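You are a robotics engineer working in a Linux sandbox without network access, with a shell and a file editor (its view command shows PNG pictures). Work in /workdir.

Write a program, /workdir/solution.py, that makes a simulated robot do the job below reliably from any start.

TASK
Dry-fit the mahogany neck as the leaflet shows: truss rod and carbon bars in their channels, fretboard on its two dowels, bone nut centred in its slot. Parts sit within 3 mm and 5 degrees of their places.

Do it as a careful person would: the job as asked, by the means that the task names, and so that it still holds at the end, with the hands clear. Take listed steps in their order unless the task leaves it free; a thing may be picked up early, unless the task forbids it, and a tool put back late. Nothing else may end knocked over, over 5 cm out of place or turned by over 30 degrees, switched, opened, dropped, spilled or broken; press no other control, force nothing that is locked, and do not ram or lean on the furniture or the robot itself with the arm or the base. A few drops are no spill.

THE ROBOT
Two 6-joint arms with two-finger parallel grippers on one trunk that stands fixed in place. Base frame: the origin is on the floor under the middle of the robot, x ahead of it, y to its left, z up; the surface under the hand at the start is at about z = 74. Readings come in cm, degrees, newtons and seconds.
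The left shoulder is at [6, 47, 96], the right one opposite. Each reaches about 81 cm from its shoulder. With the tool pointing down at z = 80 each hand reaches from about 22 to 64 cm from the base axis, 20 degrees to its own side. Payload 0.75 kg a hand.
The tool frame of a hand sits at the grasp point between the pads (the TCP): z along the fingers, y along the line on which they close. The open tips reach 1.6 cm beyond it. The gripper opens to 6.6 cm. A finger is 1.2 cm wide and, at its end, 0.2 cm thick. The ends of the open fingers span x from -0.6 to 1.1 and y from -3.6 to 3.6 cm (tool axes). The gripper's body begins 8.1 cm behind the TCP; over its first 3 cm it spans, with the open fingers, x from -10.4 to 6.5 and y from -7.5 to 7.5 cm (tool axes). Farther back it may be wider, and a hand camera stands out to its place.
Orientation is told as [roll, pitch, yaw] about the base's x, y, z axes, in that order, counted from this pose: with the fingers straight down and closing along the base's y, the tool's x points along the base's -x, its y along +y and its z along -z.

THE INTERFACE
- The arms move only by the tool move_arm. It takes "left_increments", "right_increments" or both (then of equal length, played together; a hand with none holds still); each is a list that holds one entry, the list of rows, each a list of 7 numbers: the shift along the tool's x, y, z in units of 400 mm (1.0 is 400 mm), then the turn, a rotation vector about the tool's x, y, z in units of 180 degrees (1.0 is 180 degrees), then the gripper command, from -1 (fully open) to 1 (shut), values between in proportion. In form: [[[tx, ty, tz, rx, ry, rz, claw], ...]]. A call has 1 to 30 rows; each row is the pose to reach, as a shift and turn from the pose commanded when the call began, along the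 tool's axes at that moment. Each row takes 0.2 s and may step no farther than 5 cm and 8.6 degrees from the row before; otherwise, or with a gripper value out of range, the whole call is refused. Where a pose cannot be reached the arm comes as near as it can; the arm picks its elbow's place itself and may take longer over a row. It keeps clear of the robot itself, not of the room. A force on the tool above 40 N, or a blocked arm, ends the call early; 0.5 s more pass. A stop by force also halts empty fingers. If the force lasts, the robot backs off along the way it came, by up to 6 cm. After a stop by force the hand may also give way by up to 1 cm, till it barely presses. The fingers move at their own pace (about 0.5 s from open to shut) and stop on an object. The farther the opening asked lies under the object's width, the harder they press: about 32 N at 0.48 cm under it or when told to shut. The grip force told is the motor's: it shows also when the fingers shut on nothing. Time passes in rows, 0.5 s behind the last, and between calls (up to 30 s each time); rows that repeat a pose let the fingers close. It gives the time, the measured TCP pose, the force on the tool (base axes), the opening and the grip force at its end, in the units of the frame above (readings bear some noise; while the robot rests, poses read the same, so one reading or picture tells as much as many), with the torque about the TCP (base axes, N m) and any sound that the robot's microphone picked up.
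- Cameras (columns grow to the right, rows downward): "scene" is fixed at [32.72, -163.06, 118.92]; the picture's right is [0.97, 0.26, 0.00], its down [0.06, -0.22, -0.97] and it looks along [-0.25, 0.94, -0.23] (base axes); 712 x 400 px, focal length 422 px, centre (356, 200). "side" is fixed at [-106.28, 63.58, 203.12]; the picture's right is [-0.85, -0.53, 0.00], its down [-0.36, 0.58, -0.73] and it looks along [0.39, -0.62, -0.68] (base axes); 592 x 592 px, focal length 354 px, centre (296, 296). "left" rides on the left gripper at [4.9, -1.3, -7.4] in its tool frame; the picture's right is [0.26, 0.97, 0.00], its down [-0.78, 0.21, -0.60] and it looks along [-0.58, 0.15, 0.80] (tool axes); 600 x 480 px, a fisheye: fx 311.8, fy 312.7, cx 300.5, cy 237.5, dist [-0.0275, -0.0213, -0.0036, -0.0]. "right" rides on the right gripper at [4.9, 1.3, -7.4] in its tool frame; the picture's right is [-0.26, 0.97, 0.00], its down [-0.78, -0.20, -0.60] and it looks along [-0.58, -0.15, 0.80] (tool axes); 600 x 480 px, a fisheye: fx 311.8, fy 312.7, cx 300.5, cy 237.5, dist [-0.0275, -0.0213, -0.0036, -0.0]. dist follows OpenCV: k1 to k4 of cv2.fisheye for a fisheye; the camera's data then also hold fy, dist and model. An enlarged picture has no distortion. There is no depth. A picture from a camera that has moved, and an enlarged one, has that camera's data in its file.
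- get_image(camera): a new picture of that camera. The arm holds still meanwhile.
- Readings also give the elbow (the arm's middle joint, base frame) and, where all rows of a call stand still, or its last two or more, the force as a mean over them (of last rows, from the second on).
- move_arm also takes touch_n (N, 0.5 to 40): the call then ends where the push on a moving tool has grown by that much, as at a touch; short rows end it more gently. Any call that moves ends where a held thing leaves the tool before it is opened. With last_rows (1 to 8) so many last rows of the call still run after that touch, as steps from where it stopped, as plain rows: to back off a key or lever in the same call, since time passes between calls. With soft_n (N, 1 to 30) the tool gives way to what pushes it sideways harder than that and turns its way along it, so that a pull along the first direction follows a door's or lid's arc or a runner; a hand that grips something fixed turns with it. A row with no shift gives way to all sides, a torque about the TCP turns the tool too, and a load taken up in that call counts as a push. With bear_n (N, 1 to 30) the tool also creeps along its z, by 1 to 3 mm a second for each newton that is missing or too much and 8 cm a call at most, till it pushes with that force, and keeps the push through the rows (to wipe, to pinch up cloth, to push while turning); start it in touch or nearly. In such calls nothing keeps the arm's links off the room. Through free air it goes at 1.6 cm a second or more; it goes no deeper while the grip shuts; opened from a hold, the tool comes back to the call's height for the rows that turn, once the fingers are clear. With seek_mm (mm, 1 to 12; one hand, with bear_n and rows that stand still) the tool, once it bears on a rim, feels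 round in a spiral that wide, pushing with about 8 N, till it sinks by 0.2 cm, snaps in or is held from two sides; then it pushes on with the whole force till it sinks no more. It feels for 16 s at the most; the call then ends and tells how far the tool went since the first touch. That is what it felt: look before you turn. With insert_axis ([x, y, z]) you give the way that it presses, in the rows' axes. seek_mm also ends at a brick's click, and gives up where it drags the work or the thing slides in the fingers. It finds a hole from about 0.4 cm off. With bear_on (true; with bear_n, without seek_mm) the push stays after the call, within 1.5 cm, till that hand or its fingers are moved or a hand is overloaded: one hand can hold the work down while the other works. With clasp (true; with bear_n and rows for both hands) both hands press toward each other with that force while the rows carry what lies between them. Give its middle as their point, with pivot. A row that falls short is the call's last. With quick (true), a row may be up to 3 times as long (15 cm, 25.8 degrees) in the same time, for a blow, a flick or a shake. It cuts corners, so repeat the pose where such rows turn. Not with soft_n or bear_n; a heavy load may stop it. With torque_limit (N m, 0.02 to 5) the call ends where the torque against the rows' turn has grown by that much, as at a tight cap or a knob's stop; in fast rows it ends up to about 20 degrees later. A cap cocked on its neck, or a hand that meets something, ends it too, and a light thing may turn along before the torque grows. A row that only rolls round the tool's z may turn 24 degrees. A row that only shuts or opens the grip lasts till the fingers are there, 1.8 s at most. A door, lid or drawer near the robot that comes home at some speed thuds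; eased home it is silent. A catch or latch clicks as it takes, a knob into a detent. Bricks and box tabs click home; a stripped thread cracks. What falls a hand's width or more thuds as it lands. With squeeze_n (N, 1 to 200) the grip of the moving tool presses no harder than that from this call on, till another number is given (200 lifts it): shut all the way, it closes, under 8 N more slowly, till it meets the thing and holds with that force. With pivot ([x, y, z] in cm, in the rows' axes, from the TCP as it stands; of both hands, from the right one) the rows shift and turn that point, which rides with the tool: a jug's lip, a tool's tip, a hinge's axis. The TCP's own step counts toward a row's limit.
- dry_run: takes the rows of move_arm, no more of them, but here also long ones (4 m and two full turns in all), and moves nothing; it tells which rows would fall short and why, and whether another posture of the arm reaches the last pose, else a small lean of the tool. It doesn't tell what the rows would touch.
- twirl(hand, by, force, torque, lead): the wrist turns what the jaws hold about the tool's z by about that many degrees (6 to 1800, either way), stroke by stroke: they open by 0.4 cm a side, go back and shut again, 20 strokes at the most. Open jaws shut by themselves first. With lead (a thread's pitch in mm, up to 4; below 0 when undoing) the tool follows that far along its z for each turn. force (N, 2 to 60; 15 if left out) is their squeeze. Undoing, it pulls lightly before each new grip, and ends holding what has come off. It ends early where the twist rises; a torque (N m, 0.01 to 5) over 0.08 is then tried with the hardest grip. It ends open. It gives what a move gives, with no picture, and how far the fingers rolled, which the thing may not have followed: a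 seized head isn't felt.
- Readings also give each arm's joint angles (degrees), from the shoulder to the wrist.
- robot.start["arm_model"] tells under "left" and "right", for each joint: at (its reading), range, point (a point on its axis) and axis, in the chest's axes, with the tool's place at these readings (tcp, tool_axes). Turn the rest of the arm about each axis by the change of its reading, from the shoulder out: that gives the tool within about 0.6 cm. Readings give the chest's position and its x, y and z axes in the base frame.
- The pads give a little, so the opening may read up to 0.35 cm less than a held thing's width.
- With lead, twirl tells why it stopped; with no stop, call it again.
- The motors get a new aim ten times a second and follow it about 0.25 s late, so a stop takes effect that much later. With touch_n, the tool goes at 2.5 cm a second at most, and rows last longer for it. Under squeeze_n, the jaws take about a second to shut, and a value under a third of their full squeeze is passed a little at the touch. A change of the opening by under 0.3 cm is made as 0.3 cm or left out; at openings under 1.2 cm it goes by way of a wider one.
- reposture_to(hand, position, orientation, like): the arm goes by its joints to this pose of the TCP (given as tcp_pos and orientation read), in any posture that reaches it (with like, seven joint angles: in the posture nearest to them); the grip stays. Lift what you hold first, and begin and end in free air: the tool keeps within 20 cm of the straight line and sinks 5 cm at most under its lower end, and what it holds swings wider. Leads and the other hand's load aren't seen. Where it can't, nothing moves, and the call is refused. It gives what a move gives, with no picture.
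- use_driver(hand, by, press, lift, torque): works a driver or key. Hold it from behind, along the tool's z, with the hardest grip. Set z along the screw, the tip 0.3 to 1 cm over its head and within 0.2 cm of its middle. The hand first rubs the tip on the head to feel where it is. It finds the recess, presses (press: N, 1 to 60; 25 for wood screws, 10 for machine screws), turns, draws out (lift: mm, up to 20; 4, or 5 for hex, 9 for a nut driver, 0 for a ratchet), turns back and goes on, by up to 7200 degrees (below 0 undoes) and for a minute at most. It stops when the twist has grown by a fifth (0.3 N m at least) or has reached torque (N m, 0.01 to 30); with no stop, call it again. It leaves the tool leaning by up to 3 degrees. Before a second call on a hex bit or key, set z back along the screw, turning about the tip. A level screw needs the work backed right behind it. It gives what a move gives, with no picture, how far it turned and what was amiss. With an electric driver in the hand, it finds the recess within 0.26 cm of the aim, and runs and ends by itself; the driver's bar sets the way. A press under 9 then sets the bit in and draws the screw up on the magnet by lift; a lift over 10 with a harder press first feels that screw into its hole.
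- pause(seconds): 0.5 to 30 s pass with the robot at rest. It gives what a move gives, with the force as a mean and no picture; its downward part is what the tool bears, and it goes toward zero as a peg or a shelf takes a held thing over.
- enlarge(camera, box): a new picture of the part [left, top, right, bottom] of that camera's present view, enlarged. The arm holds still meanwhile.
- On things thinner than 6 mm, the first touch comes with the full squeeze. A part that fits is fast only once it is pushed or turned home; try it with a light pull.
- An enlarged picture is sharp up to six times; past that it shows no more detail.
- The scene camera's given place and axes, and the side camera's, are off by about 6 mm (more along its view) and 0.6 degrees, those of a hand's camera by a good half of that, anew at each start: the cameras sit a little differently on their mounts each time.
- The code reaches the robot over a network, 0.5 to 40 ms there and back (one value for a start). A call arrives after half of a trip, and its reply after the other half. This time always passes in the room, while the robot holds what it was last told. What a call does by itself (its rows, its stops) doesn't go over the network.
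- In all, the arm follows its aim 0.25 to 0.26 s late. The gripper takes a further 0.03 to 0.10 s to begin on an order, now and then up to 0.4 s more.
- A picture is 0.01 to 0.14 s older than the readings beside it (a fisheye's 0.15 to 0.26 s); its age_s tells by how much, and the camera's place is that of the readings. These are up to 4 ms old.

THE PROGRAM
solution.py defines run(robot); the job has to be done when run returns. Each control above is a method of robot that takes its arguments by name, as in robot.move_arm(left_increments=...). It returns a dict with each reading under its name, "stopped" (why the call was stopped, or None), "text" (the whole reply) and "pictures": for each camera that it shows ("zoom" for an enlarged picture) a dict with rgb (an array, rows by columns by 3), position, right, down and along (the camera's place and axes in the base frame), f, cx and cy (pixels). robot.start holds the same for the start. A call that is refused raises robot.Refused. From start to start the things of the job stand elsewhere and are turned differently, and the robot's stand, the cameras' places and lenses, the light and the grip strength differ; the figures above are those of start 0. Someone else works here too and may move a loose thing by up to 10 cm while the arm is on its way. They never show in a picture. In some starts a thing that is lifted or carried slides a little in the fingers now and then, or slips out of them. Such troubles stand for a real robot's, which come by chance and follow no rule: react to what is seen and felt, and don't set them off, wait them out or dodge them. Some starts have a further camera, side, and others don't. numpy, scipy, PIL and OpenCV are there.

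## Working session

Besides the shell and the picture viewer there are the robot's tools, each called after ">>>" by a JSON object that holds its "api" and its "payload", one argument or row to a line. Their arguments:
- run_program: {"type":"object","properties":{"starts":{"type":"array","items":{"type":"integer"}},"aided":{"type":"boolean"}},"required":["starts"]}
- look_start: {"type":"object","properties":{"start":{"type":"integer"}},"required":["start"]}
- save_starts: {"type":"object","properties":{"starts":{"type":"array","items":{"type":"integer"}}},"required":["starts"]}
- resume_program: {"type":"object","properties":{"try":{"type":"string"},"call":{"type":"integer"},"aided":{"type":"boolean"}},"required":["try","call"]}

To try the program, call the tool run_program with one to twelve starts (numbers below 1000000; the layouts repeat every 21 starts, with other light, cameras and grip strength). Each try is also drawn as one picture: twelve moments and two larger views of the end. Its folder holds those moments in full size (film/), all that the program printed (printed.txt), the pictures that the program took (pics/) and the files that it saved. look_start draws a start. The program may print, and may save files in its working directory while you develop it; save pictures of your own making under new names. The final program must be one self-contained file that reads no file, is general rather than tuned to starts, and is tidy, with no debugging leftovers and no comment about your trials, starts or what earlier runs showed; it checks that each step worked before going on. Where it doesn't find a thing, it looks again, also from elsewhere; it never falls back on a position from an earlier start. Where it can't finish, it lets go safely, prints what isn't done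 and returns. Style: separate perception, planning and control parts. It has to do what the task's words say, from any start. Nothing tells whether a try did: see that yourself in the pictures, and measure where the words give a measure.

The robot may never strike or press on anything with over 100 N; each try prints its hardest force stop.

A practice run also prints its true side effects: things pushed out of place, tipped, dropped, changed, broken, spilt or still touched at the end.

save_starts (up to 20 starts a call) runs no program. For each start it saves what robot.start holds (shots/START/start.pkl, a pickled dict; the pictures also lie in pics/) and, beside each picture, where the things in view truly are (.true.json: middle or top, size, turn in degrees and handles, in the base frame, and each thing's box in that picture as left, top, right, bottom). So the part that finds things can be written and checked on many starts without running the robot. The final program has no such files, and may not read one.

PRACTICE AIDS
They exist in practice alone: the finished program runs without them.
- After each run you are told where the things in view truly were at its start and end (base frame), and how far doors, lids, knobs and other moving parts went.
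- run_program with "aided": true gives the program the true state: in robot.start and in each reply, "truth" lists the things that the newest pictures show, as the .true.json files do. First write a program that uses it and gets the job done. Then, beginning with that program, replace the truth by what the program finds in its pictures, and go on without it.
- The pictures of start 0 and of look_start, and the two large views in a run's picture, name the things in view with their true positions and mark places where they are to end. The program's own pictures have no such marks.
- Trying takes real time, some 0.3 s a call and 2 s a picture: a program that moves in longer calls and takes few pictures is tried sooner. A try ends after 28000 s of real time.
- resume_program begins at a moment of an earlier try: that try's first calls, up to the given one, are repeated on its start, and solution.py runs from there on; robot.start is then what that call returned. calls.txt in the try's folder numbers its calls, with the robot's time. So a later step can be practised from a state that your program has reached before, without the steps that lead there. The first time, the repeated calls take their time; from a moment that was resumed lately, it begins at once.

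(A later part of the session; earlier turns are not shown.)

```bash
cd /workdir; cat src/40_calibration.py src/50_planning.py
```

```text
# ======================================================================================================
# Calibration: the arms' kinematics, and how the true pose of a hand follows from its readings
# ======================================================================================================
JOINTS = [0, 1, 3, 4, 5, 6]


class Linkage:
    """The ideal kinematics of an arm with a spherical wrist, in the base frame."""

    def __init__(self, model, chest):
        points, axes = np.array(model["point"])[JOINTS] + chest, np.array(model["axis"])[JOINTS]
        tool = frame(np.array(model["tcp"]) + chest, *model["tool_axes"])
        self.shoulder, self.crank = points[1], 0.0
        self.upper, self.fore, self.hand = norm(np.diff([*points[[1, 2, 4]], origin(tool)], axis=0))
        q = self.inverse(tool)
        self.signs = np.sign(dot(self.chain(q)[2], axes))
        self.crank = q[1] - self.signs[1] * model["at"][1] * DEG

    def chain(self, q):
        """The tool's pose, and a point on and the direction of each joint's axis."""
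        swing = turn(q[..., 0], Z)
        forearm = swing @ turn(q[..., 1] + q[..., 2], Y)
        rolled = forearm @ turn(q[..., 3], Z)
        tool = rolled @ turn(q[..., 4], Y) @ turn(q[..., 5], Z)
        elbow = self.shoulder + self.upper * (swing @ turn(q[..., 1] + self.crank, Y))[..., 2]
        wrist = elbow + self.fore * forearm[..., 2]
        points = np.broadcast_arrays(self.shoulder, self.shoulder, elbow, wrist, wrist, wrist)
        axes = swing[..., 2], swing[..., 1], swing[..., 1], forearm[..., 2], rolled[..., 1], tool[..., 2]
        return pose(wrist + self.hand * tool[..., 2], tool), np.stack(points, axis=-2), np.stack(axes, axis=-2)

    def forward(self, q):
        return self.chain(q)[0]

    def jacobian(self, q):
        tool, points, axes = self.chain(q)
        return np.hstack([np.cross(axes, origin(tool) - points), axes]).T

    def inverse(self, tool):
        """Joint angles with the elbow up and the wrist bent down; a pose too far away gets a straight elbow."""
        way = origin(tool) - self.hand * tool[..., :3, 2] - self.shoulder
        swing = np.arctan2(way[..., 1], way[..., 0])
        cosine = (dot(way, way) - self.upper ** 2 - self.fore ** 2) / (2 * self.upper * self.fore)
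        bend = np.arccos(np.clip(cosine, -1, 1))
        lean = np.arctan2(norm(way[..., :2]), way[..., 2])
        lean = lean - np.arctan2(self.fore * np.sin(bend), self.upper + self.fore * cosine.clip(-1, 1))
        rest = turn(-lean - bend, Y) @ turn(-swing, Z) @ tool[..., :3, :3]
        wrist = (np.arctan2(rest[..., 1, 2], rest[..., 0, 2]), np.arccos(rest[..., 2, 2].clip(-1, 1)),
                 np.arctan2(rest[..., 2, 1], -rest[..., 2, 0]))
        return np.stack([swing, lean - self.crank, bend + self.crank, *wrist], axis=-1)


class Calibration:
    """Maps joint readings to the true tool pose in the neck frame, and learns from every look at the neck.

    The model has a base pose, joint offsets, sag under gravity and a tool offset. What it leaves over is
    interpolated between looks from similar postures.
    """
    PRIOR = np.r_[spread((8, 8, 0.7), (0.4, 0.4, 8)), spread(2.5 * DEG, 2.5), np.array([0.4, 0.4, 2, 2]) * DEG / 40,
                  spread(0.08, 0.15)]
    LOCAL = np.diag(spread(0.05, 0.1) ** 2)
    NOISE = np.diag(spread(0.012, 0.03) ** 2)

    def __init__(self, linkage, base):
        self.linkage, self.base = linkage, base
        self.values, self.covariance = np.zeros(len(self.PRIOR)), np.diag(self.PRIOR ** 2)
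        self.postures, self.tools, self.errors, self.weights = np.zeros((0, 6)), [], [], np.zeros((0, 6))

    def mounting(self, values=None):
        values = self.values if values is None else values
        return twisted(self.base, values[:6], point(self.base, self.linkage.shoulder))

    def slack(self, q, values):
        tool, points, axes = self.linkage.chain(q)
        arms = np.cross(axes, point(tool, (0, 0, -10))[..., None, :] - points)[..., 2]
        return values[6:12] - arms * np.r_[0, values[12:16], 0]

    def modelled(self, q, values):
        tool = self.linkage.forward(q + self.slack(q, values))
        return self.mounting(values) @ tool @ twisted(np.eye(4), values[16:], np.zeros(3))

    def kinship(self, q):
        apart = (q[..., None, :] - self.postures) / (np.array([20, 20, 25, 35, 35, 60]) * DEG)
        return np.exp(-0.5 * dot(apart, apart))

    def tool(self, q):
        tool = self.modelled(q, self.values)
        return twisted(tool, self.kinship(q) @ self.weights @ self.LOCAL, origin(tool))

    def joints(self, tool, rounds=4):
        """The readings at which the tool truly has these poses."""
        back = inverse(self.mounting())
        wanted = self.linkage.inverse(back @ tool)
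        q = wanted - self.values[6:12]
        for _ in range(rounds):
            q = q + (wanted - self.linkage.inverse(back @ self.tool(q)) + np.pi) % (2 * np.pi) - np.pi
        return q

    def slopes(self, q):
        tool = self.modelled(q, self.values)
        return np.stack([twist_between(tool, self.modelled(q, self.values + step), origin(tool)) / step.sum()
                         for step in np.diag(self.PRIOR * 1e-3)], axis=-1)

    def doubt(self, q):
        """The covariance of the tool's pose, for twists about the TCP."""
        slopes = self.slopes(q)
        return slopes @ self.covariance @ slopes.T + 2 * self.LOCAL

    def learn(self, q, tool, covariance):
        self.postures = np.vstack([self.postures, q])
        self.tools.append(tool)
        self.errors.append(covariance + self.NOISE)
        trust = np.linalg.inv(np.kron(self.kinship(self.postures), self.LOCAL) + block_diag(*self.errors))
        for last in (False, False, False, True):
            modelled = self.modelled(self.postures, self.values)
            misses = twist_between(modelled, np.array(self.tools), origin(modelled)).ravel()
            if last:
                self.weights = (trust @ misses).reshape(-1, 6)
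                return
            slopes = self.slopes(self.postures).reshape(len(misses), -1)
            self.covariance = np.linalg.inv(slopes.T @ trust @ slopes + np.diag(self.PRIOR ** -2))
            self.values = self.values + self.covariance @ (slopes.T @ trust @ misses - self.values / self.PRIOR ** 2)
# ======================================================================================================
# Planning: postures, clearances, routes, viewpoints and grasps
# ======================================================================================================
FINGER_POINTS = np.vstack([FINGER[0].wires(0.3), FINGER[1].wires(1.2)])
PALM_POINTS = np.vstack([solid.wires(2.0) for solid in (*PALM, LENS_HOUSING)])


def strain(q):
    """How awkward postures are: about 0 if easy, infinite if out of range or near a singularity."""
    q = q / DEG
    margins = np.stack([100 - abs(q[..., 0]), 68.2 - q[..., 1], q[..., 1] + 40, q[..., 2] - 24, 155 - q[..., 2],
                        120 - abs(q[..., 3]), q[..., 4] - 16, 118 - q[..., 4], 165 - abs(q[..., 5])], axis=-1)
    return np.where(margins.min(axis=-1) > 0, np.exp(-np.maximum(margins, 0) / 6).sum(axis=-1), np.inf)


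def gripper_solids(tool, opening):
    return [solid.at(tool) for solid in (*finger_solids(opening), *PALM, LENS_HOUSING)]


def finger_points(opening):
    return np.vstack([carry(place, FINGER_POINTS) for place in finger_places(opening)])


def arm_balls(linkage, q):
    """Balls that enclose an arm: centres in the base frame, and radii."""
    tool, joints, _ = linkage.chain(q)
    links = [joints[..., a, :] * (1 - t) + joints[..., a + 1, :] * t for a in (1, 2) for t in (0.25, 0.5, 0.75, 1)]
    hand = carry(tool, [(0, 0, -15), (0, 4.5, -9.5), (0, -4.5, -9.5), (-7.5, 0, -12), (4, 0, -9), (0, 0, -3)])
    return np.concatenate([np.stack(links, axis=-2), hand], axis=-2), np.r_[[4.5] * 8, 5, 4.5, 4.5, 4, 3.5, 5.5]


def arm_gap(hand, q, other, other_q):
    (mine, radii), (theirs, _) = arm_balls(hand.linkage, q), arm_balls(other.linkage, other_q)
    return (norm(mine[..., None, :] - theirs) - radii[:, None] - radii).min(axis=(-1, -2))


def home_posture(hand):
    return hand.linkage.inverse(pose((26, 0.85 * hand.linkage.shoulder[1], 100), turn(np.pi, Y)))


def joint_steps(start, end):
    count = int(np.ceil(np.max(abs(end - start) / (np.array([3, 3, 4, 6, 6, 7]) * DEG)))) + 1
    return np.linspace(start, end, count + 1)[1:]


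def plan_route(hand, goal, solids, other):
    """Joint readings that lead up, across and down to a tool pose, as low as is safe; None if there are none."""
    start, joints = hand.tool, hand.calibration.joints
    body = np.vstack([finger_points(hand.opening)[::3], PALM_POINTS])
    if hand.held:
        body = np.vstack([body, carry(hand.held.hold, hand.held.shape.wires[::3])])
    slight = norm(twist_between(start, goal, origin(start))[3:]) < 50 * DEG
    for height in (0, 5.5, 7, 9, 12, 16):
        top, over = (shifted(end, Z * max(0, height - carry(end, body)[:, 2].min())) for end in (start, goal))
        if slight:
            across = joints(between(top, over, 3, 6 * DEG))
        else:
            across = joint_steps(joints(top), joints(over))
        if not np.isfinite(strain(across)).all():
            across = joint_steps(joints(top), joints(over))
        if clearance(carry(hand.calibration.tool(across), body), [BENCH, *solids]) < 1.8:
            continue
        path = np.vstack([joints(between(start, top, 1.2, DEG)), across, joints(between(over, goal, 1.2, DEG))])
        gaps = arm_gap(hand, path, other, other.q)
        if np.isfinite(strain(path[len(path) // 2:])).all() and gaps.min() > min(3.0, gaps[0] - 0.5):
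            return path
    return None


def sight_information(camera, shape, place, screens):
    """What a sharp picture of this camera would tell about a shape's pose, leaving aside its apparent size."""
    eye, edges = origin(camera), placed(shape.edges[shape.edges["spacing"] > 0.03 * min(shape.size.max(), 20)], place)
    facing = dot(edges["faces"], (edges["point"] - eye)[:, None]) < 0
    edges = edges[(facing[:, 0] != facing[:, 1]) & (unit(edges["point"] - eye) @ camera[:3, 2] > 0.75)]
    for solid in screens:
        edges = edges[~solid.hides(eye, edges["point"], -0.05)]
    sight = edges["point"] - eye
    across = np.cross(unit(sight), edges["tangent"])
    slopes = np.column_stack([across, np.cross(edges["point"] - origin(place), across), np.sign(dot(across, edges["inward"]))])
    slopes /= np.hypot(0.08, 0.004 * norm(sight))[:, None]
    full = slopes.T @ slopes
    return full[:6, :6] - np.outer(full[6, :6], full[6, :6]) / (full[6, 6] + shape.fuzz ** -2)


def viewpoints(hand, spot, solids, other, other_postures):
    """Safe tool poses that show a spot clear of the fingers: (eye, tool pose, effort) for each eye."""
    sights = np.array([turn(around * DEG, Z) @ turn(-up * DEG, Y) @ X
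                       for up in (28, 40, 54, 70, 84) for around in range(0, 360, 24 if up < 60 else 60)])
    eyes = np.vstack([spot + distance * sights for distance in (20, 27, 36, 47)])
    ahead = unit(spot - eyes)
    level = unit(np.cross(ahead, Z))
    upright = np.stack([np.cross(level, ahead), level, ahead], axis=-1)
    rotations = upright[:, None] @ turn(np.arange(8) * np.pi / 4, Z) @ turn(14 * DEG, Y)
    tools = pose(eyes[:, None] - rotations @ origin(hand.mount), rotations)
    q = hand.calibration.joints(tools, rounds=0)
    effort = 2 * strain(q) + 0.15 * norm(q - hand.q) + 0.3 * abs(q[..., 3])
    landmarks = carry(inverse(tools), [(0, y, NECK_TOP) for y in (-31, -26, -18, -8, 2, 10, 15, 22, 29)])
    shown = unit(landmarks - origin(hand.mount)) @ hand.mount[:3, 2] > 0.72
    for finger in finger_solids(FULL_OPENING):
        shown &= ~finger.hides(origin(hand.mount), landmarks, 0.2)
    effort += 0.25 * (~shown).sum(axis=-1)
    for other_q in other_postures:
        effort[arm_gap(hand, q, other, other_q) < 6] = np.inf
    body, found = np.vstack([finger_points(FULL_OPENING)[::12], PALM_POINTS[::3]]), []
    for eye, choices, efforts in zip(eyes, tools, effort):
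        tool = choices[efforts.argmin()]
        points = carry(tool, body)
        if efforts.min() < 5 and points[:, 2].min() > 9 and clearance(points, solids) > 2.9:
            found.append((eye, tool, efforts.min()))
    return found


def best_viewpoints(observer, worker, shape, place, marks, slack, solids):
    """Two rankings of tool poses, whose best together best make up for what the worker's camera cannot tell.

    The observer turns to the first of the marks, and all of them are to be found within their slack.
    """
    marks = carry(place, marks)
    screens = [solid for solid in solids if solid.distance(marks).min() < 10] + gripper_solids(worker.tool, worker.opening)
    known = 0.5 * sight_information(worker.tool @ worker.mount, shape, place, screens) + np.diag(spread(0.3, 4) ** -2)
    options = viewpoints(observer, marks[0], solids, worker, [worker.q])
    if not options:
        return []
    eyes, tools, efforts = map(np.array, zip(*options))
    gains = np.array([sight_information(tool @ observer.mount, shape, place, screens) for tool in tools])
    slopes = point_slopes(marks - origin(place)) / np.ravel(slack)[:, None]
    errors = np.einsum("ij,abji->ab", slopes.T @ slopes, np.linalg.inv(known + gains + gains[:, None]))
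    efforts += norm(eyes - marks[0]) / 15
    costs = 4 * np.log(errors) + efforts + efforts[:, None] + 1.5 * dot(*np.broadcast_arrays(
        unit(eyes - marks[0]), unit(eyes - marks[0])[:, None])) ** 2
    pair = sorted(np.unravel_index(costs.argmin(), costs.shape), key=lambda i: -norm(origin(tools[i] - observer.tool)))
    return [tools[np.argsort(costs[partner])[:5]] for partner in pair]


def open_width(width):
    return min(FULL_OPENING, width + 1.0)


def way_out(tool):
    """The steepest way up along which the pads keep their distance from what lies between them."""
    return unit(Z - tool[2, 1] * tool[:3, 1])


def finger_room(tool, width, solids):
    """The fingers' least distance from the solids between gripping and letting go."""
    return clearance(carry(tool, np.vstack([finger_points(width), finger_points(open_width(width))])), [BENCH, *solids])


def crowding(tool, width, solids, least):
    """A cost for gripping or letting go at a pose; infinite if the hand has no room there."""
    room, above = finger_room(tool, width, solids), shifted(tool, 2.4 * way_out(tool))
    if room < least or finger_room(above, width, solids) < 0.7 or clearance(carry(tool, PALM_POINTS), [BENCH, *solids]) < 1:
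        return np.inf
    return 0.1 / (room + 0.1)


@dataclass
class Transfer:
    """A way to bring a part elsewhere: the hand, the grasp, and the part's equivalent poses that go with it."""
    cost: float = np.inf
    hand: object = None
    grasp: np.ndarray = None
    start: np.ndarray = None
    goal: np.ndarray = None


def plan_transfer(hands, kind, start, goal, solids, seat, limit=25.0):
    """The cheapest grasp that both takes a part from its start and sinks it far enough into its goal."""
    best, raised = Transfer(limit), max(seat - 0.1, 0.05) * Z
    for hand in hands:
        ends = []
        for place, lift in ((start, 0 * Z), (goal, raised)):
            places = place @ kind.symmetries
            tools = shifted(places @ kind.grasps["tool"][:, None], lift)
            costs = np.full(tools.shape[:2], np.inf)
            steep = tools[..., 2, 2] < -0.52
            costs[steep] = strain(hand.calibration.joints(tools[steep], rounds=1)) + (1 + tools[steep][:, 2, 2])
            ends.append((places, tools, costs))
        bounds = kind.grasps["cost"] + ends[0][2].min(axis=1) + ends[1][2].min(axis=1)
        for index in np.argsort(bounds)[:250]:
            if bounds[index] >= best.cost:
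                break
            grasp, chosen = kind.grasps[index], []
            total = grasp["cost"]
            for (places, tools, costs), least in zip(ends, (0.06, 0.02)):
                cheapest = np.inf, None
                for variant in np.argsort(costs[index]):
                    if total + costs[index, variant] < best.cost and costs[index, variant] < cheapest[0]:
                        cost = costs[index, variant] + crowding(tools[index, variant], grasp["width"], solids, least)
                        cheapest = min(cheapest, (cost, places[variant]), key=lambda entry: entry[0])
                total += cheapest[0]
                chosen.append(cheapest[1])
            if total < best.cost:
                best = Transfer(total, hand, grasp, *chosen)
    return best if best.hand else Transfer()


def release_height(tool, width, solids, most):
    """How far above its pose at the goal the tool has to stop, so that the fingers touch nothing."""
    heights = np.arange(0, most + 0.3, 0.03)
    return next((height for height in heights if finger_room(shifted(tool, height * Z), width, solids) > 0.03), np.inf)
```

```bash
cd /workdir; cat src/60_control.py src/70_workshop.py
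```

```text
# ======================================================================================================
# Control: moves a hand in spite of its soft, sticky joints, and takes its pictures
# ======================================================================================================
class Hand:
    """One arm with its gripper and camera."""
    PLAY = np.array([0.22, 0.75, 0.4, 0.2, 0.12, 0.25]) * DEG

    def __init__(self, robot, side):
        start = robot.start
        self.robot, self.side = robot, side
        self.linkage = Linkage(start["arm_model"][side], np.array(start["chest position"]))
        self.calibration = Calibration(self.linkage, np.eye(4))
        self.read(start)
        self.command = self.linkage.forward(self.q)
        self.claw = -1.0
        self.bias = np.array([0, -0.55, 0.2, 0, -0.2, 0]) * DEG
        self.held, self.busy = None, False
        self.told_mount = inverse(self.command) @ View(start["pictures"][side]).reported
        self.mount = self.told_mount

    def read(self, reply):
        """Takes the joint angles from a reply, refined by its finer reading of the pose."""
        side = self.side
        q = np.array(reply[f"{side}_joint angles"])[JOINTS] * DEG * self.linkage.signs
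        turned = Rotation.from_euler("xyz", reply[f"{side}_orientation"], degrees=True).as_matrix()
        told, tool = pose(reply[f"{side}_tcp_pos"], turned @ np.diag([-1.0, 1, -1])), self.linkage.forward(q)
        weights = 1 / spread(0.008, 0.04)
        slopes = np.vstack([self.linkage.jacobian(q) * weights[:, None], np.eye(6) * weights[-1]])
        misses = np.r_[twist_between(tool, told, origin(tool)) * weights, np.zeros(6)]
        self.q = q + np.linalg.lstsq(slopes, misses, rcond=None)[0]
        self.opening, self.squeeze = reply[f"{side}_grip_width"], reply[f"{side}_grasp_force"]

    @property
    def tool(self):
        return self.calibration.tool(self.q)

    def send(self, commands, claws=None):
        """Plays commanded poses (base frame), with rows put in where a step would be too long."""
        rows, last = [], self.command
        for command, claw in zip(commands, [self.claw] * len(commands) if claws is None else claws):
            rows += [(step, claw) for step in between(last, command, 4.5, 8 * DEG)]
            last = command
        for first in range(0, len(rows), 30):
            poses, grips = zip(*rows[first:first + 30])
            steps = inverse(self.command) @ np.array(poses)
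            table = np.column_stack([origin(steps) / 40, rotvec(steps[:, :3, :3]) / np.pi, grips])
            reply = self.robot.move_arm(**{f"{self.side}_increments": [table.tolist()]})
            self.command, self.claw = poses[-1], grips[-1]
            self.read(reply)
            if reply["stopped"] or any("out of reach" in key for key in reply):
                raise Trouble(f"the {self.side} arm stopped: {reply['stopped'] or 'out of reach'}")

    def follow(self, path, free=True):
        """Moves through joint readings, leading each joint by its sag and its friction."""
        commands, last, heading = [], self.q, np.zeros(6)
        for q in path:
            heading = np.clip(heading + (q - last) / (0.15 * DEG), -1, 1)
            commands.append(q + self.bias + heading * self.PLAY)
            last = q
        self.send(self.linkage.forward(np.array(commands)))
        if free:
            self.bias += np.clip(path[-1] - self.q, -DEG, DEG) * 0.7

    def glide(self, goal, step=1.5, pivot=None, free=True):
        """Moves the tool in a straight line."""
        self.follow(self.calibration.joints(between(self.tool, goal, step, 4 * DEG, pivot)), free)

    def rise(self, height, up=Z):
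        """Draws the tool back in a straight line, slowly at first, as far as the arm can follow."""
        steps = np.minimum(np.cumsum(np.minimum(0.15 * 2.0 ** np.arange(16), 1.5)), height)
        path = self.calibration.joints(shifted(self.tool, np.outer(np.unique(steps), up)))
        self.follow(path, free=False)

    def nudge(self, shifts):
        """Plays plain shifts from the present command; unlike turns, they leave the wrist's joints at rest."""
        self.send(shifted(self.command, np.array(shifts) @ self.calibration.mounting()[:3, :3]))

    def settle(self, marks, targets, slack, up=Z, tries=14, first=1):
        """Lands again and again in the same way, correcting its aim, till points of the tool meet their targets."""
        back = self.calibration.mounting()[:3, :3].T
        aside = back.T @ np.cross(Z, unit(origin(self.command) - self.linkage.shoulder))
        path = np.array([rise * up - off * aside for rise, off in
                         ((1.2, 0.1), (2.4, 0.6), (2.4, 0.6), (1.6, 0.3), (0.8, 0), (0.4, 0), (0.2, 0), (0, 0))])
        for attempt in range(tries + 1):
            tool = self.tool
            misses = (targets - carry(tool, marks)) / slack
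            self.note("land", attempt, misses * slack)
            if attempt >= first and abs(misses).max() < 1 + 0.08 * attempt:
                return True
            if attempt == tries:
                return False
            slopes = point_slopes(carry(tool, marks) - origin(tool)) / np.ravel(slack)[:, None]
            damping = np.diag(spread(1.0, 0.25) ** -2)
            twist = np.linalg.solve(slopes.T @ slopes + damping, slopes.T @ misses.ravel())
            twist *= 1 if attempt < 2 or abs(misses).max() > 5 else 0.5
            aim = twisted(self.command, (twist.reshape(2, 3) @ back.T).ravel(), origin(self.command))
            self.send(shifted(aim, path @ back.T))

    def note(self, *what):
        pass

    def rest(self):
        self.send([self.command] * 2)

    def grip(self, opening):
        claw = float(np.clip(1 - 2 * opening / FULL_OPENING, -1, 1))
        if claw != self.claw:
            self.send([self.command] * 4, [claw] * 4)

    def picture(self, box=None):
        """A view, placed by the calibration; with a box, an enlarged one."""
        reply = self.robot.enlarge(camera=self.side, box=box) if box else self.robot.get_image(camera=self.side)
        view = View(reply["pictures"]["zoom" if box else self.side])
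        view.q = self.linkage.inverse(view.reported @ inverse(self.told_mount))
        view.fingers = [solid.at(inverse(self.mount)) for solid in finger_solids(self.opening)]
        view.place = self.calibration.tool(view.q) @ self.mount
        return view

    def zoom(self, wide, spot, radius):
        """Enlarges the part of the wide view that shows so many cm around a spot."""
        half = float(np.clip(radius * wide.focal / norm(spot - wide.eye), 50, 150))
        centre = np.clip(wide.pixels(spot), half, (wide.width - half, wide.height - half))
        return self.picture([*map(float, centre - half), *map(float, centre + half)])
# ======================================================================================================
# The workshop: both hands, what is known of the bench, and how that knowledge is got
# ======================================================================================================
class Workshop:
    """The two hands and what is known of the things on the bench."""
    SURVEY = (((0, 24), (0, 0)), ((-17, 27), (-11, 6)), ((-16, 8), (-12, -4)), ((-13, 18), (10, 0)),
              ((-10, -4), (0, -3)), ((9, 4), (-2, -4)), ((10, 26), (0, 8)), ((10, 16), (-14, 0)))

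    def __init__(self, robot):
        self.hands = [Hand(robot, "right"), Hand(robot, "left")]
        self.parts = [Part(kind) for kind in KINDS for _ in kind.goals]
        self.leaflet = leaflet_solid(np.array([(15, -35, 0), (15, 35, 0)]))
        self.stands = {}
        self.surveys = 0

    def other(self, hand):
        return self.hands[hand is self.hands[0]]

    def solids(self, *without):
        """All known bodies on the bench, but for the given parts or the neck."""
        things = [(NECK, pose())] * (NECK not in without) + list(self.stands.items())
        things += [(part.shape, part.place) for part in self.parts if part.place is not None and part not in without]
        return [self.leaflet, *HARDWARE_TRAY, *(solid for shape, place in things for solid in shape.solids_at(place))]

    def park(self, hand):
        hand.grip(FULL_OPENING)
        if origin(hand.tool)[2] < 14 and hand.calibration.tools:
            hand.rise(14 - origin(hand.tool)[2])
        hand.follow(joint_steps(hand.q, home_posture(hand)))

    def go(self, hand, *goals):
        """Moves a hand to the first of the tool poses that it can get to; the other hand makes way if it is free."""
        other = self.other(hand)
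        for last in (False, True):
            routes = (plan_route(hand, goal, self.solids(hand.held), other) for goal in goals)
            route = next((route for route in routes if route is not None), None)
            if route is not None:
                return hand.follow(route)
            if last or other.busy:
                raise Trouble(f"there is no way for the {hand.side} hand")
            self.park(other)

    def look(self, hand, spots=()):
        """Takes a wide picture and enlargements of (spot, radius), and finds the hand's true pose from the neck."""
        other = self.other(hand)
        arm = gripper_solids(other.tool, other.opening)
        wide = hand.picture()
        wide.screens = arm
        views = [wide] + [hand.zoom(wide, np.array(spot, float), radius) for spot, radius in spots
                          if wide.shows(spot + np.array([0 * Z, X, -X, Y, -Y]) * radius / 3, 25).sum() > 1]
        for view in views:
            view.screens = [solid.grown(0.06) for solid in self.solids(NECK)] + arm
        tool, doubt = hand.calibration.tool(wide.q), hand.calibration.doubt(wide.q)
        error = np.sqrt(np.trace(doubt[:3, :3]) + np.trace(doubt[3:, 3:]) * wide.eye[2] ** 2)
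        fit = fit_shape(views, NECK, pose(), 4 * doubt, narrowing(0.3), origin(tool))
        if error > 0.45 or fit.quality < 0.6:
            guess = search_neck(wide, pose(), 2 + min(2 * error, 4), np.arange(-4, 4.1, 1), (-3, 0, 3), 0.15)
            second = fit_shape(views, NECK, guess, 4 * doubt + np.diag(spread(0.5, 1) ** 2), narrowing(0.5), origin(tool))
            fit = max(fit, second, key=lambda fit: fit.quality)
        self.note("look", hand, views, fit, error)
        if fit.quality > 0.55 and fit.count > 120:
            covariance = np.linalg.inv(fit.information + np.diag(spread(3, 6) ** -2))
            hand.calibration.learn(wide.q, inverse(fit.place) @ tool, covariance)
            for view in views:
                view.place = inverse(fit.place) @ view.place
        for view in views:
            view.screens = arm
        return views

    def note(self, *what):
        pass

    def calibrate_camera(self, hand):
        """Finds the camera's true place on the hand from the fingertips in its picture."""
        wide = hand.picture()
        tips = [hand.zoom(wide, point(hand.tool, (0.3, y, 1.0)), 1.7) for y in (-3.3, 3.3)]
        for view in tips:
            view.place, view.fingers = hand.told_mount, []
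        fit = fit_shape(tips, Shape([], fingertip_edges(hand.opening), fuzz=0.001), pose(), spread(0.4, 0.4), narrowing(0.9),
                        origin(hand.told_mount))
        hand.mount = inverse(fit.place) @ hand.told_mount
        return fit.support > 0.8

    def sight_neck(self, hand, guesses, shift, closely):
        """Starts the hand's calibration afresh from a search for the neck; returns the fit."""
        wide, fits = hand.picture(), []
        for guess in guesses:
            guess = search_neck(wide, guess, shift, np.arange(-15, 15.1, 1.5), (-3, 0, 3), 0.3)
            guess = search_neck(wide, guess, 3, np.arange(-2, 2.1, 0.5), (-2, -1, 0, 1, 2), 0.15)
            fits.append(fit_shape([wide], NECK, guess, spread(1.5, 3), narrowing(0.6), wide.eye))
            if fits[-1].quality > 0.75:
                break
        fit = max(fits, key=lambda fit: fit.support + fit.quality)
        if closely:
            spots = [point(fit.place, (0, y, NECK_TOP)) for y in ((13, 26) if self.end_of(hand) > 0 else (-29, -22))]
            views = [wide] + [hand.zoom(wide, spot, 7) for spot in spots]
            fit = fit_shape(views, NECK, fit.place, spread(1.5, 3), narrowing(0.6), wide.eye)
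        self.note("first", hand, [wide], fit)
        if fit.support > 0.55 and fit.count > 100:
            neck = inverse(hand.calibration.mounting()) @ fit.place
            seen = inverse(fit.place) @ hand.calibration.tool(wide.q)
            level = pose((*origin(neck)[:2], 74), turn(np.arctan2(neck[1, 0], neck[0, 0]), Z))
            hand.calibration = Calibration(hand.linkage, inverse(level))
            hand.calibration.learn(wide.q, seen, np.diag(spread(0.2, 0.4) ** 2))
        return fit

    def find_neck(self, hand):
        """Ties the hand's camera to its fingertips, and the arm to the neck."""
        side = np.sign(hand.linkage.shoulder[1])
        for x, y, lean in ((40, 16, 14), (44, 24, 20), (36, 8, 6), (40, 32, 12), (46, 12, 22), (30, 20, 0)):
            hand.calibration = Calibration(hand.linkage, pose())
            tool = pose((x, side * y - 8, 98), turn(np.pi - lean * DEG, Y))
            hand.follow(joint_steps(hand.q, hand.linkage.inverse(tool)))
            hand.rest()
            if not self.calibrate_camera(hand):
                continue
            self.sight_neck(hand, [pose((53, -10, 74), turn(heading, Z)) for heading in (0, np.pi)], 24, False)
            if not hand.calibration.tools:
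                continue
            self.view_from(hand, np.array([-2, 21 * self.end_of(hand) - 3, NECK_TOP]), 28 * Z)
            fit = self.sight_neck(hand, [pose()], 12, True)
            if fit.quality > 0.65 and fit.cross_count > 25:
                return
        hand.calibration = Calibration(hand.linkage, pose())
        raise Trouble("the neck was not found")

    def end_of(self, hand):
        """+1 for the hand at the neck's head, -1 for the one at its heel."""
        return np.sign(hand.linkage.shoulder[1] * hand.calibration.base[1, 1])

    def view_from(self, hand, spot, offset):
        """Brings the hand's camera near to a place beside a spot, and turns it to the spot."""
        other = self.other(hand)
        options = viewpoints(hand, spot, self.solids(), other, [other.q])
        options.sort(key=lambda option: option[2] + norm(option[0] - spot - offset) / 3)
        hand.grip(FULL_OPENING)
        self.go(hand, *(tool for _, tool, _ in options[:5]))
        hand.rest()

    def survey(self):
        """Pictures of the whole bench, each place from several sides, and from other sides at each call."""
        views, swing = [], turn(self.surveys * 100 * DEG, Z)
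        self.surveys += 1
        for hand in self.hands:
            self.park(self.other(hand))
            if not hand.calibration.tools:
                self.find_neck(hand)
            mirror = (1, self.end_of(hand), 1)
            for place, offset in self.SURVEY:
                spot = np.array([*place, 0.0]) * mirror
                self.view_from(hand, spot, swing @ (*offset, 27) * mirror)
                views += self.look(hand, [(spot + 6 * Y, 11), (spot - 6 * Y, 11)])
        return views

    def take_stock(self):
        """Finds the stands and every part that is not seated."""
        views = self.survey()
        loose = [part for part in self.parts if part.goal is None]
        for view in views:
            view.screens = NECK.solids[:3]
        chart = Chart(views)
        self.leaflet = chart.leaflet() or self.leaflet
        chart.erase(self.leaflet)
        for shape, yaws in ((BLOCK, np.arange(0, 90, 3)), (ROD_REST, np.arange(-90, 90, 2))):
            for score, place in chart.search(shape, [UPRIGHT], yaws, [0], 4, [])[:1]:
                if score > 0.55 and place[2, 3] + shape.corners[:, 2].min() < 0.35:
                    self.stands[shape] = fit_shape(near_views(views, shape, place), shape, place,
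                                                   spread((0.5, 0.5, 0.2), (0.05, 0.05, 3)), narrowing(0.4)).place
        earlier = {part: part.place for part in loose}
        for part in loose:
            part.place = None
        for kind in (BOARD_KIND, ROD_KIND, BAR_KIND, NUT_KIND, DOWEL_KIND):
            if kind is NUT_KIND:
                sticks = [carry(part.place, np.outer((-0.5, 0.5), part.shape.size * Y)) for part in self.parts
                          if part.kind in (ROD_KIND, BAR_KIND) and part.place is not None]
                for view in views:
                    view.screens = NECK.solids[:3]
                chart = Chart(views, sticks)
                chart.erase(self.leaflet)
            for part in (part for part in loose if part.kind is kind):
                part.place = self.identify(kind, chart, views, earlier[part])
                self.note("found", part)
                if kind is BOARD_KIND and BOARD_REST not in self.stands and part.place is not None:
                    self.stands[BOARD_REST] = pose(origin(part.place) * (1, 1, 0), levelled(part.place))

    def identify(self, kind, chart, views, earlier):
        """The pose of one more part of a kind, or None."""
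        solids = self.solids()
        supports = solids + [box((-40, 40), (-50, 50), (0, 1.4))] * (kind is BOARD_KIND)
        found = chart.search(kind.shape, kind.attitudes, kind.yaws, kind.tilts, 12 if kind.long else 40, solids)
        if kind is BOARD_KIND:
            found = chart.search(kind.shape, kind.attitudes, kind.yaws, kind.tilts, 4, supports) + found
        guesses = [place for score, place in found[:5] if score > 0.15] + [earlier] * (earlier is not None)
        candidates = []
        for guess in guesses:
            for view in views:
                view.screens = solids
            fit = fit_shape(near_views(views, kind.shape, guess), kind.shape, guess, kind.doubt, narrowing(0.4))
            if clearance(origin(fit.place), self.solids(NECK)) > 0.1:
                candidates.append((fit.quality * min(1, fit.count / 30) + chart.scores(kind.shape.probes, fit.place), fit))
        for merit, fit in sorted(candidates, key=lambda entry: -entry[0])[:3]:
            self.note("candidate", kind, merit, fit)
            if not kind.long and merit > 0.5:
                fit = self.inspect(kind, fit.place)
            if fit.quality > 0.6 and merit > (0.9 if kind.long else 0.5):
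                return fit.place
        return None

    def inspect(self, kind, place):
        """Fits a small part to close pictures from two sides."""
        hand = min(self.hands, key=lambda hand: norm(point(hand.calibration.mounting(), hand.linkage.shoulder) - origin(place)))
        self.park(self.other(hand))
        views = []
        for offset in ((-14, 0, 20), (0, 16 * self.end_of(hand), 19)):
            self.view_from(hand, origin(place), np.array(offset))
            views += self.look(hand, [(origin(place), 4)])
        for view in views:
            view.screens = self.solids()
        fit = fit_shape(views, kind.shape, place, 2 * kind.doubt, narrowing(0.7))
        self.note("inspect", hand, views, fit, kind)
        return fit if fit.count > 30 else Fit(place, fit.information)

    def measure(self, worker, part, marks, slack, doubt, pivot):
        """Fits a part to fresh pictures: the worker's, and the other hand's from two sides."""
        kind, observer = part.kind, self.other(worker)
        spots = [(spot, 3.5) for spot in carry(part.place, marks[:2 if kind.long else 1])]
        views = self.look(worker, spots + [(point(worker.tool, TIP), 3.5)] * kind.long)
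        observer.grip(FULL_OPENING)
        for tools in best_viewpoints(observer, worker, kind.shape, part.place, marks, slack, self.solids(part)):
            self.go(observer, *tools)
            observer.rest()
            views += self.look(observer, spots)
        for view in views:
            view.screens = view.screens + self.solids(part)
        fit = fit_shape(views, kind.shape, part.place, doubt, narrowing(0.5), pivot)
        for twist in kind.slips if fit.quality < 0.7 else ():
            guess = part.place @ twisted(pose(), twist, point(inverse(part.place), pivot))
            fit = max(fit, fit_shape(views, kind.shape, guess, doubt, narrowing(0.5), pivot), key=lambda fit: fit.quality)
            if fit.quality > 0.8:
                break
        self.note("measure", worker, views, fit, part)
        if fit.quality < 0.5 or fit.count < 30:
            raise Trouble(f"the {kind.name} is not where it should be")
        part.place = fit.place
        if worker.held is part:
            part.hold = inverse(worker.tool) @ part.place
```

```bash
cd /workdir; cat src/80_job.py hooks.py build.py sub.py log.sh; cat exp/e20.py
```

```text
# ======================================================================================================
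# The job: takes each part to its seat, and checks every step
# ======================================================================================================
class Fitter(Workshop):
    def pick(self, part, transfer):
        """Takes a part and lifts it clear."""
        hand, grasp, kind = transfer.hand, transfer.grasp, part.kind
        part.place, width = transfer.start, grasp["width"]
        up = way_out(part.place @ grasp["tool"])
        hand.grip(open_width(width))
        self.go(hand, shifted(part.place @ grasp["tool"], 3 * up))
        hand.busy = True
        marks = point(grasp["tool"], TIP) + np.outer((0, 0.2, -0.2), kind.shape.axis * kind.shape.size)
        self.measure(hand, part, marks, [(0.06, 0.06, 0.04), (0.1, 0.2, 0.1), (0.1, 0.2, 0.1)], kind.doubt, origin(part.place))
        tool = part.place @ grasp["tool"]
        if finger_room(tool, width, self.solids(part)) < -0.03:
            raise Trouble(f"there is no room to grip the {kind.name}")
        tips = np.array([(x, side * hand.opening / 2, TIP_Z) for x in TIP_X for side in (-1, 1)])
        above = 0.9 + width * abs(tool[2, 1])
        hand.glide(shifted(tool, above * up))
        hand.settle(tips, carry(tool, tips) + above * up, np.full(tips.shape, 0.1), up)
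        hand.nudge(np.outer(np.linspace(0, -above, 5)[1:], up))
        hand.settle(tips, carry(tool, tips), np.tile((0.08, 0.08, 0.04), (4, 1)), up, first=0)
        slip = twist_between(inverse(grasp["tool"]), inverse(hand.tool) @ part.place, TIP) * (1, 0, 1, 0, 1, 0)
        hand.grip(0)
        hand.held, part.hold = part, twisted(inverse(grasp["tool"]), slip, TIP)
        self.note("gripped", hand, part)
        self.check_grip(hand, width)
        hand.rise(2.5, up)
        self.check_grip(hand, width)

    def check_grip(self, hand, width):
        if not width - 0.42 < hand.opening < width + 0.4 or hand.squeeze < 5:
            raise Trouble(f"the {hand.held.kind.name} is not in the fingers")

    def marks(self, hand, kind, goal):
        """A kind's marks; of a long one, the first is at the end that the other hand sees best."""
        marks = np.array(kind.marks, float)
        if kind.long and point(goal, marks[0])[1] * self.end_of(hand) > point(goal, marks[1])[1] * self.end_of(hand):
            marks[:2] = marks[1::-1]
        return marks

    def measure_held(self, hand, marks):
        part, turned = hand.held, np.kron(np.eye(2), hand.tool[:3, :3])
        part.place = hand.tool @ part.hold
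        doubt = turned @ np.diag(spread((0.3, 0.08, 0.3), (1.5, 4, 1.5)) ** 2) @ turned.T
        self.measure(hand, part, marks, part.kind.slack, doubt, point(hand.tool, TIP))

    def hover(self, hand, goal, height, scale=1):
        """Settles the held part so far above its goal."""
        part = hand.held
        hand.settle(carry(part.hold, part.kind.marks), carry(goal, part.kind.marks) + height * Z,
                    scale * np.array(part.kind.slack))

    def offsets(self, part, goal):
        return carry(part.place, part.kind.marks) - carry(goal, part.kind.marks)

    def seat(self, hand, goal, width):
        """Sinks the held part into its seat and lets it go."""
        part = hand.held
        kind = part.kind
        self.go(hand, shifted(goal, (kind.seat + 1.3) * Z) @ inverse(part.hold))
        self.check_grip(hand, width)
        self.watch(hand, part, shifted(goal, (kind.seat + 0.3) * Z))
        self.measure_held(hand)
        hand.glide(shifted(goal, (kind.seat + 0.4) * Z) @ inverse(part.hold))
        for attempt in range(5):
            self.hover(hand, goal, kind.seat + 0.3, 2)
            self.measure_held(hand)
            stop = release_height(goal @ inverse(part.hold), width, self.solids(part), kind.seat)
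            self.hover(hand, goal, kind.seat + 0.2)
            hand.nudge(np.outer(np.arange(0.15, kind.seat + 0.2 - stop + 0.3, 0.15), -Z))
            self.note("sunk", hand, part, goal, stop)
            self.measure_held(hand)
            self.note("offsets", part, goal)
            if self.offsets(part, goal)[:2, 2].max() < kind.seat - 0.08 + (0 if kind.long else 0):
                break
            hand.rise(kind.seat + 0.4)
        hand.grip(open_width(width))
        hand.held = None
        hand.rise(3, way_out(hand.tool))
        part.place = goal
        self.measure(hand, part, spread(0.15, 0.4 if kind.long else 3), origin(goal))
        self.note("offsets", part, goal)
        part.goal = goal
        hand.busy = False

    def fit_one(self, kind):
        part = next(part for part in self.parts if part.kind is kind and part.goal is None)
        goal = kind.goals[sum(part.goal is not None for part in self.parts if part.kind is kind)]
        transfer = plan_transfer(self.hands, kind, part.place, goal, self.solids(part), kind.seat)
        self.note("plan", part, transfer)
        if not transfer.hand:
            raise Trouble(f"the {kind.name} is out of reach")
        self.pick(part, transfer)
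        self.seat(transfer.hand, transfer.goal, transfer.grasp["width"])


def run(robot):
    fitter = Fitter(robot)
    fitter.take_stock()
    for kind in KINDS:
        for _ in kind.goals:
            fitter.fit_one(kind)
    for hand in fitter.hands:
        fitter.park(hand)
import sys,pickle,time,os,traceback
sys.stdout=open('out.txt','w',buffering=1)
np.set_printoptions(precision=2,suppress=True,linewidth=200)
cv2.setNumThreads(1)
try:
    import ctypes
        for _n in('scipy_openblas_set_num_threads64_','scipy_openblas_set_num_threads','openblas_set_num_threads'):
            if hasattr(ctypes.CDLL(_l),_n):getattr(ctypes.CDLL(_l),_n)(1)
except Exception as _e:print(_e)
T0=time.time();os.makedirs('dbg',exist_ok=True);NOTE=[0]
def _pp(p):return '(%.2f %.2f %.2f) y%.1f p%.1f r%.1f'%(*origin(p),np.arctan2(-p[0,1],p[1,1])/DEG,np.arcsin(p[2,1].clip(-1,1))/DEG,np.arcsin(-p[2,0].clip(-1,1))/DEG) if p is not None else 'None'
def _vd(v):return vars(v)|dict(screens=[(s.corners,s.planes) for s in v.screens],fingers=[f.corners for f in v.fingers])
def _say(*a):
    if LAND[0]:print();LAND[0]=0
    print(f'[{NOTE[0]:3d} {time.time()-T0:4.0f}s]',*a)
def _note(self,kind,*a):
    if kind=='land':
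        k,m=a
        if k==0:print('      land',end='')
        print(' %.0f'%(abs(m[:,:2]).max()*100)+'/%.0f'%(m[np.abs(m[:,2]).argmax(),2]*100),end='');LAND[0]=1;return
    if LAND[0]:print();LAND[0]=0
    NOTE[0]+=1
    if kind in('look','first'):
        hand,views,fit=a[:3];t=tw(twist_between(np.eye(4),fit.place,origin(hand.tool)))
        _say(f'  {kind} {hand.side} n{len(views)} sup {fit.support:.2f}/{fit.count} x {fit.cross_support:.2f}/{fit.cross_count} d',t,np.round(a[3:],2),'eye',views[0].eye.round(0))
    elif kind in('measure','inspect'):
        hand,views,fit,p=a;k=p if kind=='inspect' else p.kind
        d=tw(twist_between(p.place,fit.place,origin(p.place))) if kind=='measure' else ''
        _say(f'{kind} {k.name} sup {fit.support:.2f}/{fit.count} x {fit.cross_support:.2f}/{fit.cross_count}',_pp(fit.place),'d',d)
        pickle.dump(dict(views=[_vd(v) for v in views],place=fit.place,kind=k.name,guess=getattr(p,'place',None)),open(f'dbg/{NOTE[0]:03d}.pkl','wb'))
    elif kind=='found':_say('found',a[0].kind.name,_pp(a[0].place))
    elif kind=='candidate':_say('  cand',a[0].name,'%.2f q%.2f/%d'%(a[1],a[2].quality,a[2].count),_pp(a[2].place))
    elif kind=='plan':
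        p,t=a
        if not t.hand:return _say('plan',p.kind.name,'NONE')
        g=t.grasp['tool'];J=t.hand.calibration.joints
        _say('plan',p.kind.name,t.hand.side,'cost %.2f'%t.cost,'tip',point(g,TIP),'z',g[:3,2],'y',g[:3,1],'w %.2f'%t.grasp['width'],'q',(J(t.start@g)/DEG).round(0),(J(t.goal@g)/DEG).round(0),'to',_pp(t.goal))
    elif kind=='gripped':_say('gripped %.2f %.0fN'%(a[0].opening,a[0].squeeze))
    elif kind=='sunk':
        h,p,g,stop=a;_say('sunk stop %.2f'%stop,'by readings',(carry(h.tool@p.hold,p.kind.marks)-carry(g,p.kind.marks)).round(2).tolist())
    elif kind=='offsets':
        p,g=a;_say('OFFSETS',p.kind.name,(carry(p.place,p.kind.marks)-carry(g,p.kind.marks)).round(2).tolist())
    else:_say(kind,*a)
LAND=[0]
Workshop.note=_note;Hand.note=_note
_run=run
def run(robot):
    try:_run(robot)
    except Exception:print();print(traceback.format_exc())
    _say('END')
import sys,glob
# build.py            -> final solution.py
# build.py dev [exp]  -> with dev hooks (and an experiment's run())
s='\n\n'.join(open(f).read().rstrip('\n')+'\n' for f in sorted(glob.glob('/workdir/src/*.py')))
if len(sys.argv)>1:
    s+='\n\n'+open('/workdir/devlib.py').read()+'\n'+open('/workdir/hooks.py').read()
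    for f in sys.argv[2:]:s+='\n'+open(f).read()
open('/workdir/solution.py','w').write(s)
import glob
def F(k):return glob.glob(f'/workdir/src/{k}*')[0] if k[0].isdigit() else '/workdir/'+k
def sub(k,a,b,n=1):
    f=F(k);s=open(f).read();assert a in s,(f,a);open(f,'w').write(s.replace(a,b,n))
def cut(k,a,b,new):
    "replace from marker a up to (not including) marker b; b=None -> end"
    f=F(k);s=open(f).read();i=s.index(a);j=len(s) if b is None else s.index(b,i+1);open(f,'w').write(s[:i]+new+s[j:])
def add(k,new):open(F(k),'a').write(new)
#!/bin/bash
# log.sh run start [from-pattern]
sed -n "/${3:-plan}/,\$p" runs/$1_start$2/out.txt | grep -v "  look " | cut -c1-${4:-190}
# insertion experiment: rod or bar, pecks and sweeps
def _run(robot):
    F=Fitter(robot);F.take_stock()
    st=int(os.getcwd().split('start')[-1]);kind=ROD_KIND if st<21 else BAR_KIND
    part=next(p for p in F.parts if p.kind is kind);goal=kind.goals[0]
    T=plan_transfer(F.hands,kind,part.place,goal,F.solids(part),kind.seat);F.note('plan',part,T)
    F.pick(part,T);hand=T.hand;goal=T.goal;marks=F.marks(hand,kind,goal);slack=np.array(kind.slack)
    lead=point(goal,marks[0]);along=unit(lead-point(goal,marks[1]))
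    entry=twisted(goal,np.r_[kind.seat*Z-(0.3 if kind is BAR_KIND else 0)*along-(0.2 if kind is ROD_KIND else 0)*Y,np.cross(Z,along)*2.5*DEG],lead)
    F.go(hand,shifted(entry,1.3*Z)@inverse(part.hold))
    F.measure_held(hand,marks)
    def rep(t):_say(t,'readings',(carry(hand.tool@part.hold,marks)-carry(goal,marks)-kind.seat*Z).round(2).tolist(),'tip',point(hand.tool,TIP))
    for trial,(off,sweep) in enumerate([(0,0),(0.25,-1),(-0.25,1),(0,0),(0.15,-1),(-0.15,1),(0.08,0),(-0.08,0)]):
        hand.glide(shifted(entry,0.5*Z)@inverse(part.hold))
        hand.settle(carry(part.hold,marks),carry(entry,marks)+0.3*Z,slack*3)
        F.measure_held(hand,marks)
        hand.settle(carry(part.hold,marks),carry(entry,marks)+0.15*Z+off*X,slack)
        rep(f'TRIAL {trial} {off} {sweep} hover')
        if sweep:
            hand.nudge(np.outer((0.1,0.2,0.3,0.4),-Z));rep('down')
            t=np.arange(1,13)/12
            hand.nudge(np.outer(t,sweep*X*1.0-0.3*Z));rep('swept')
            hand.nudge(np.outer(t[2::3],-sweep*X*0.7-0.15*Z))
        else:
            hand.nudge(np.outer(np.arange(1,8)*0.1,-Z))
        rep('sunk')
        F.measure_held(hand,marks);rep('RESULT')
        hand.rise(1.5)
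```

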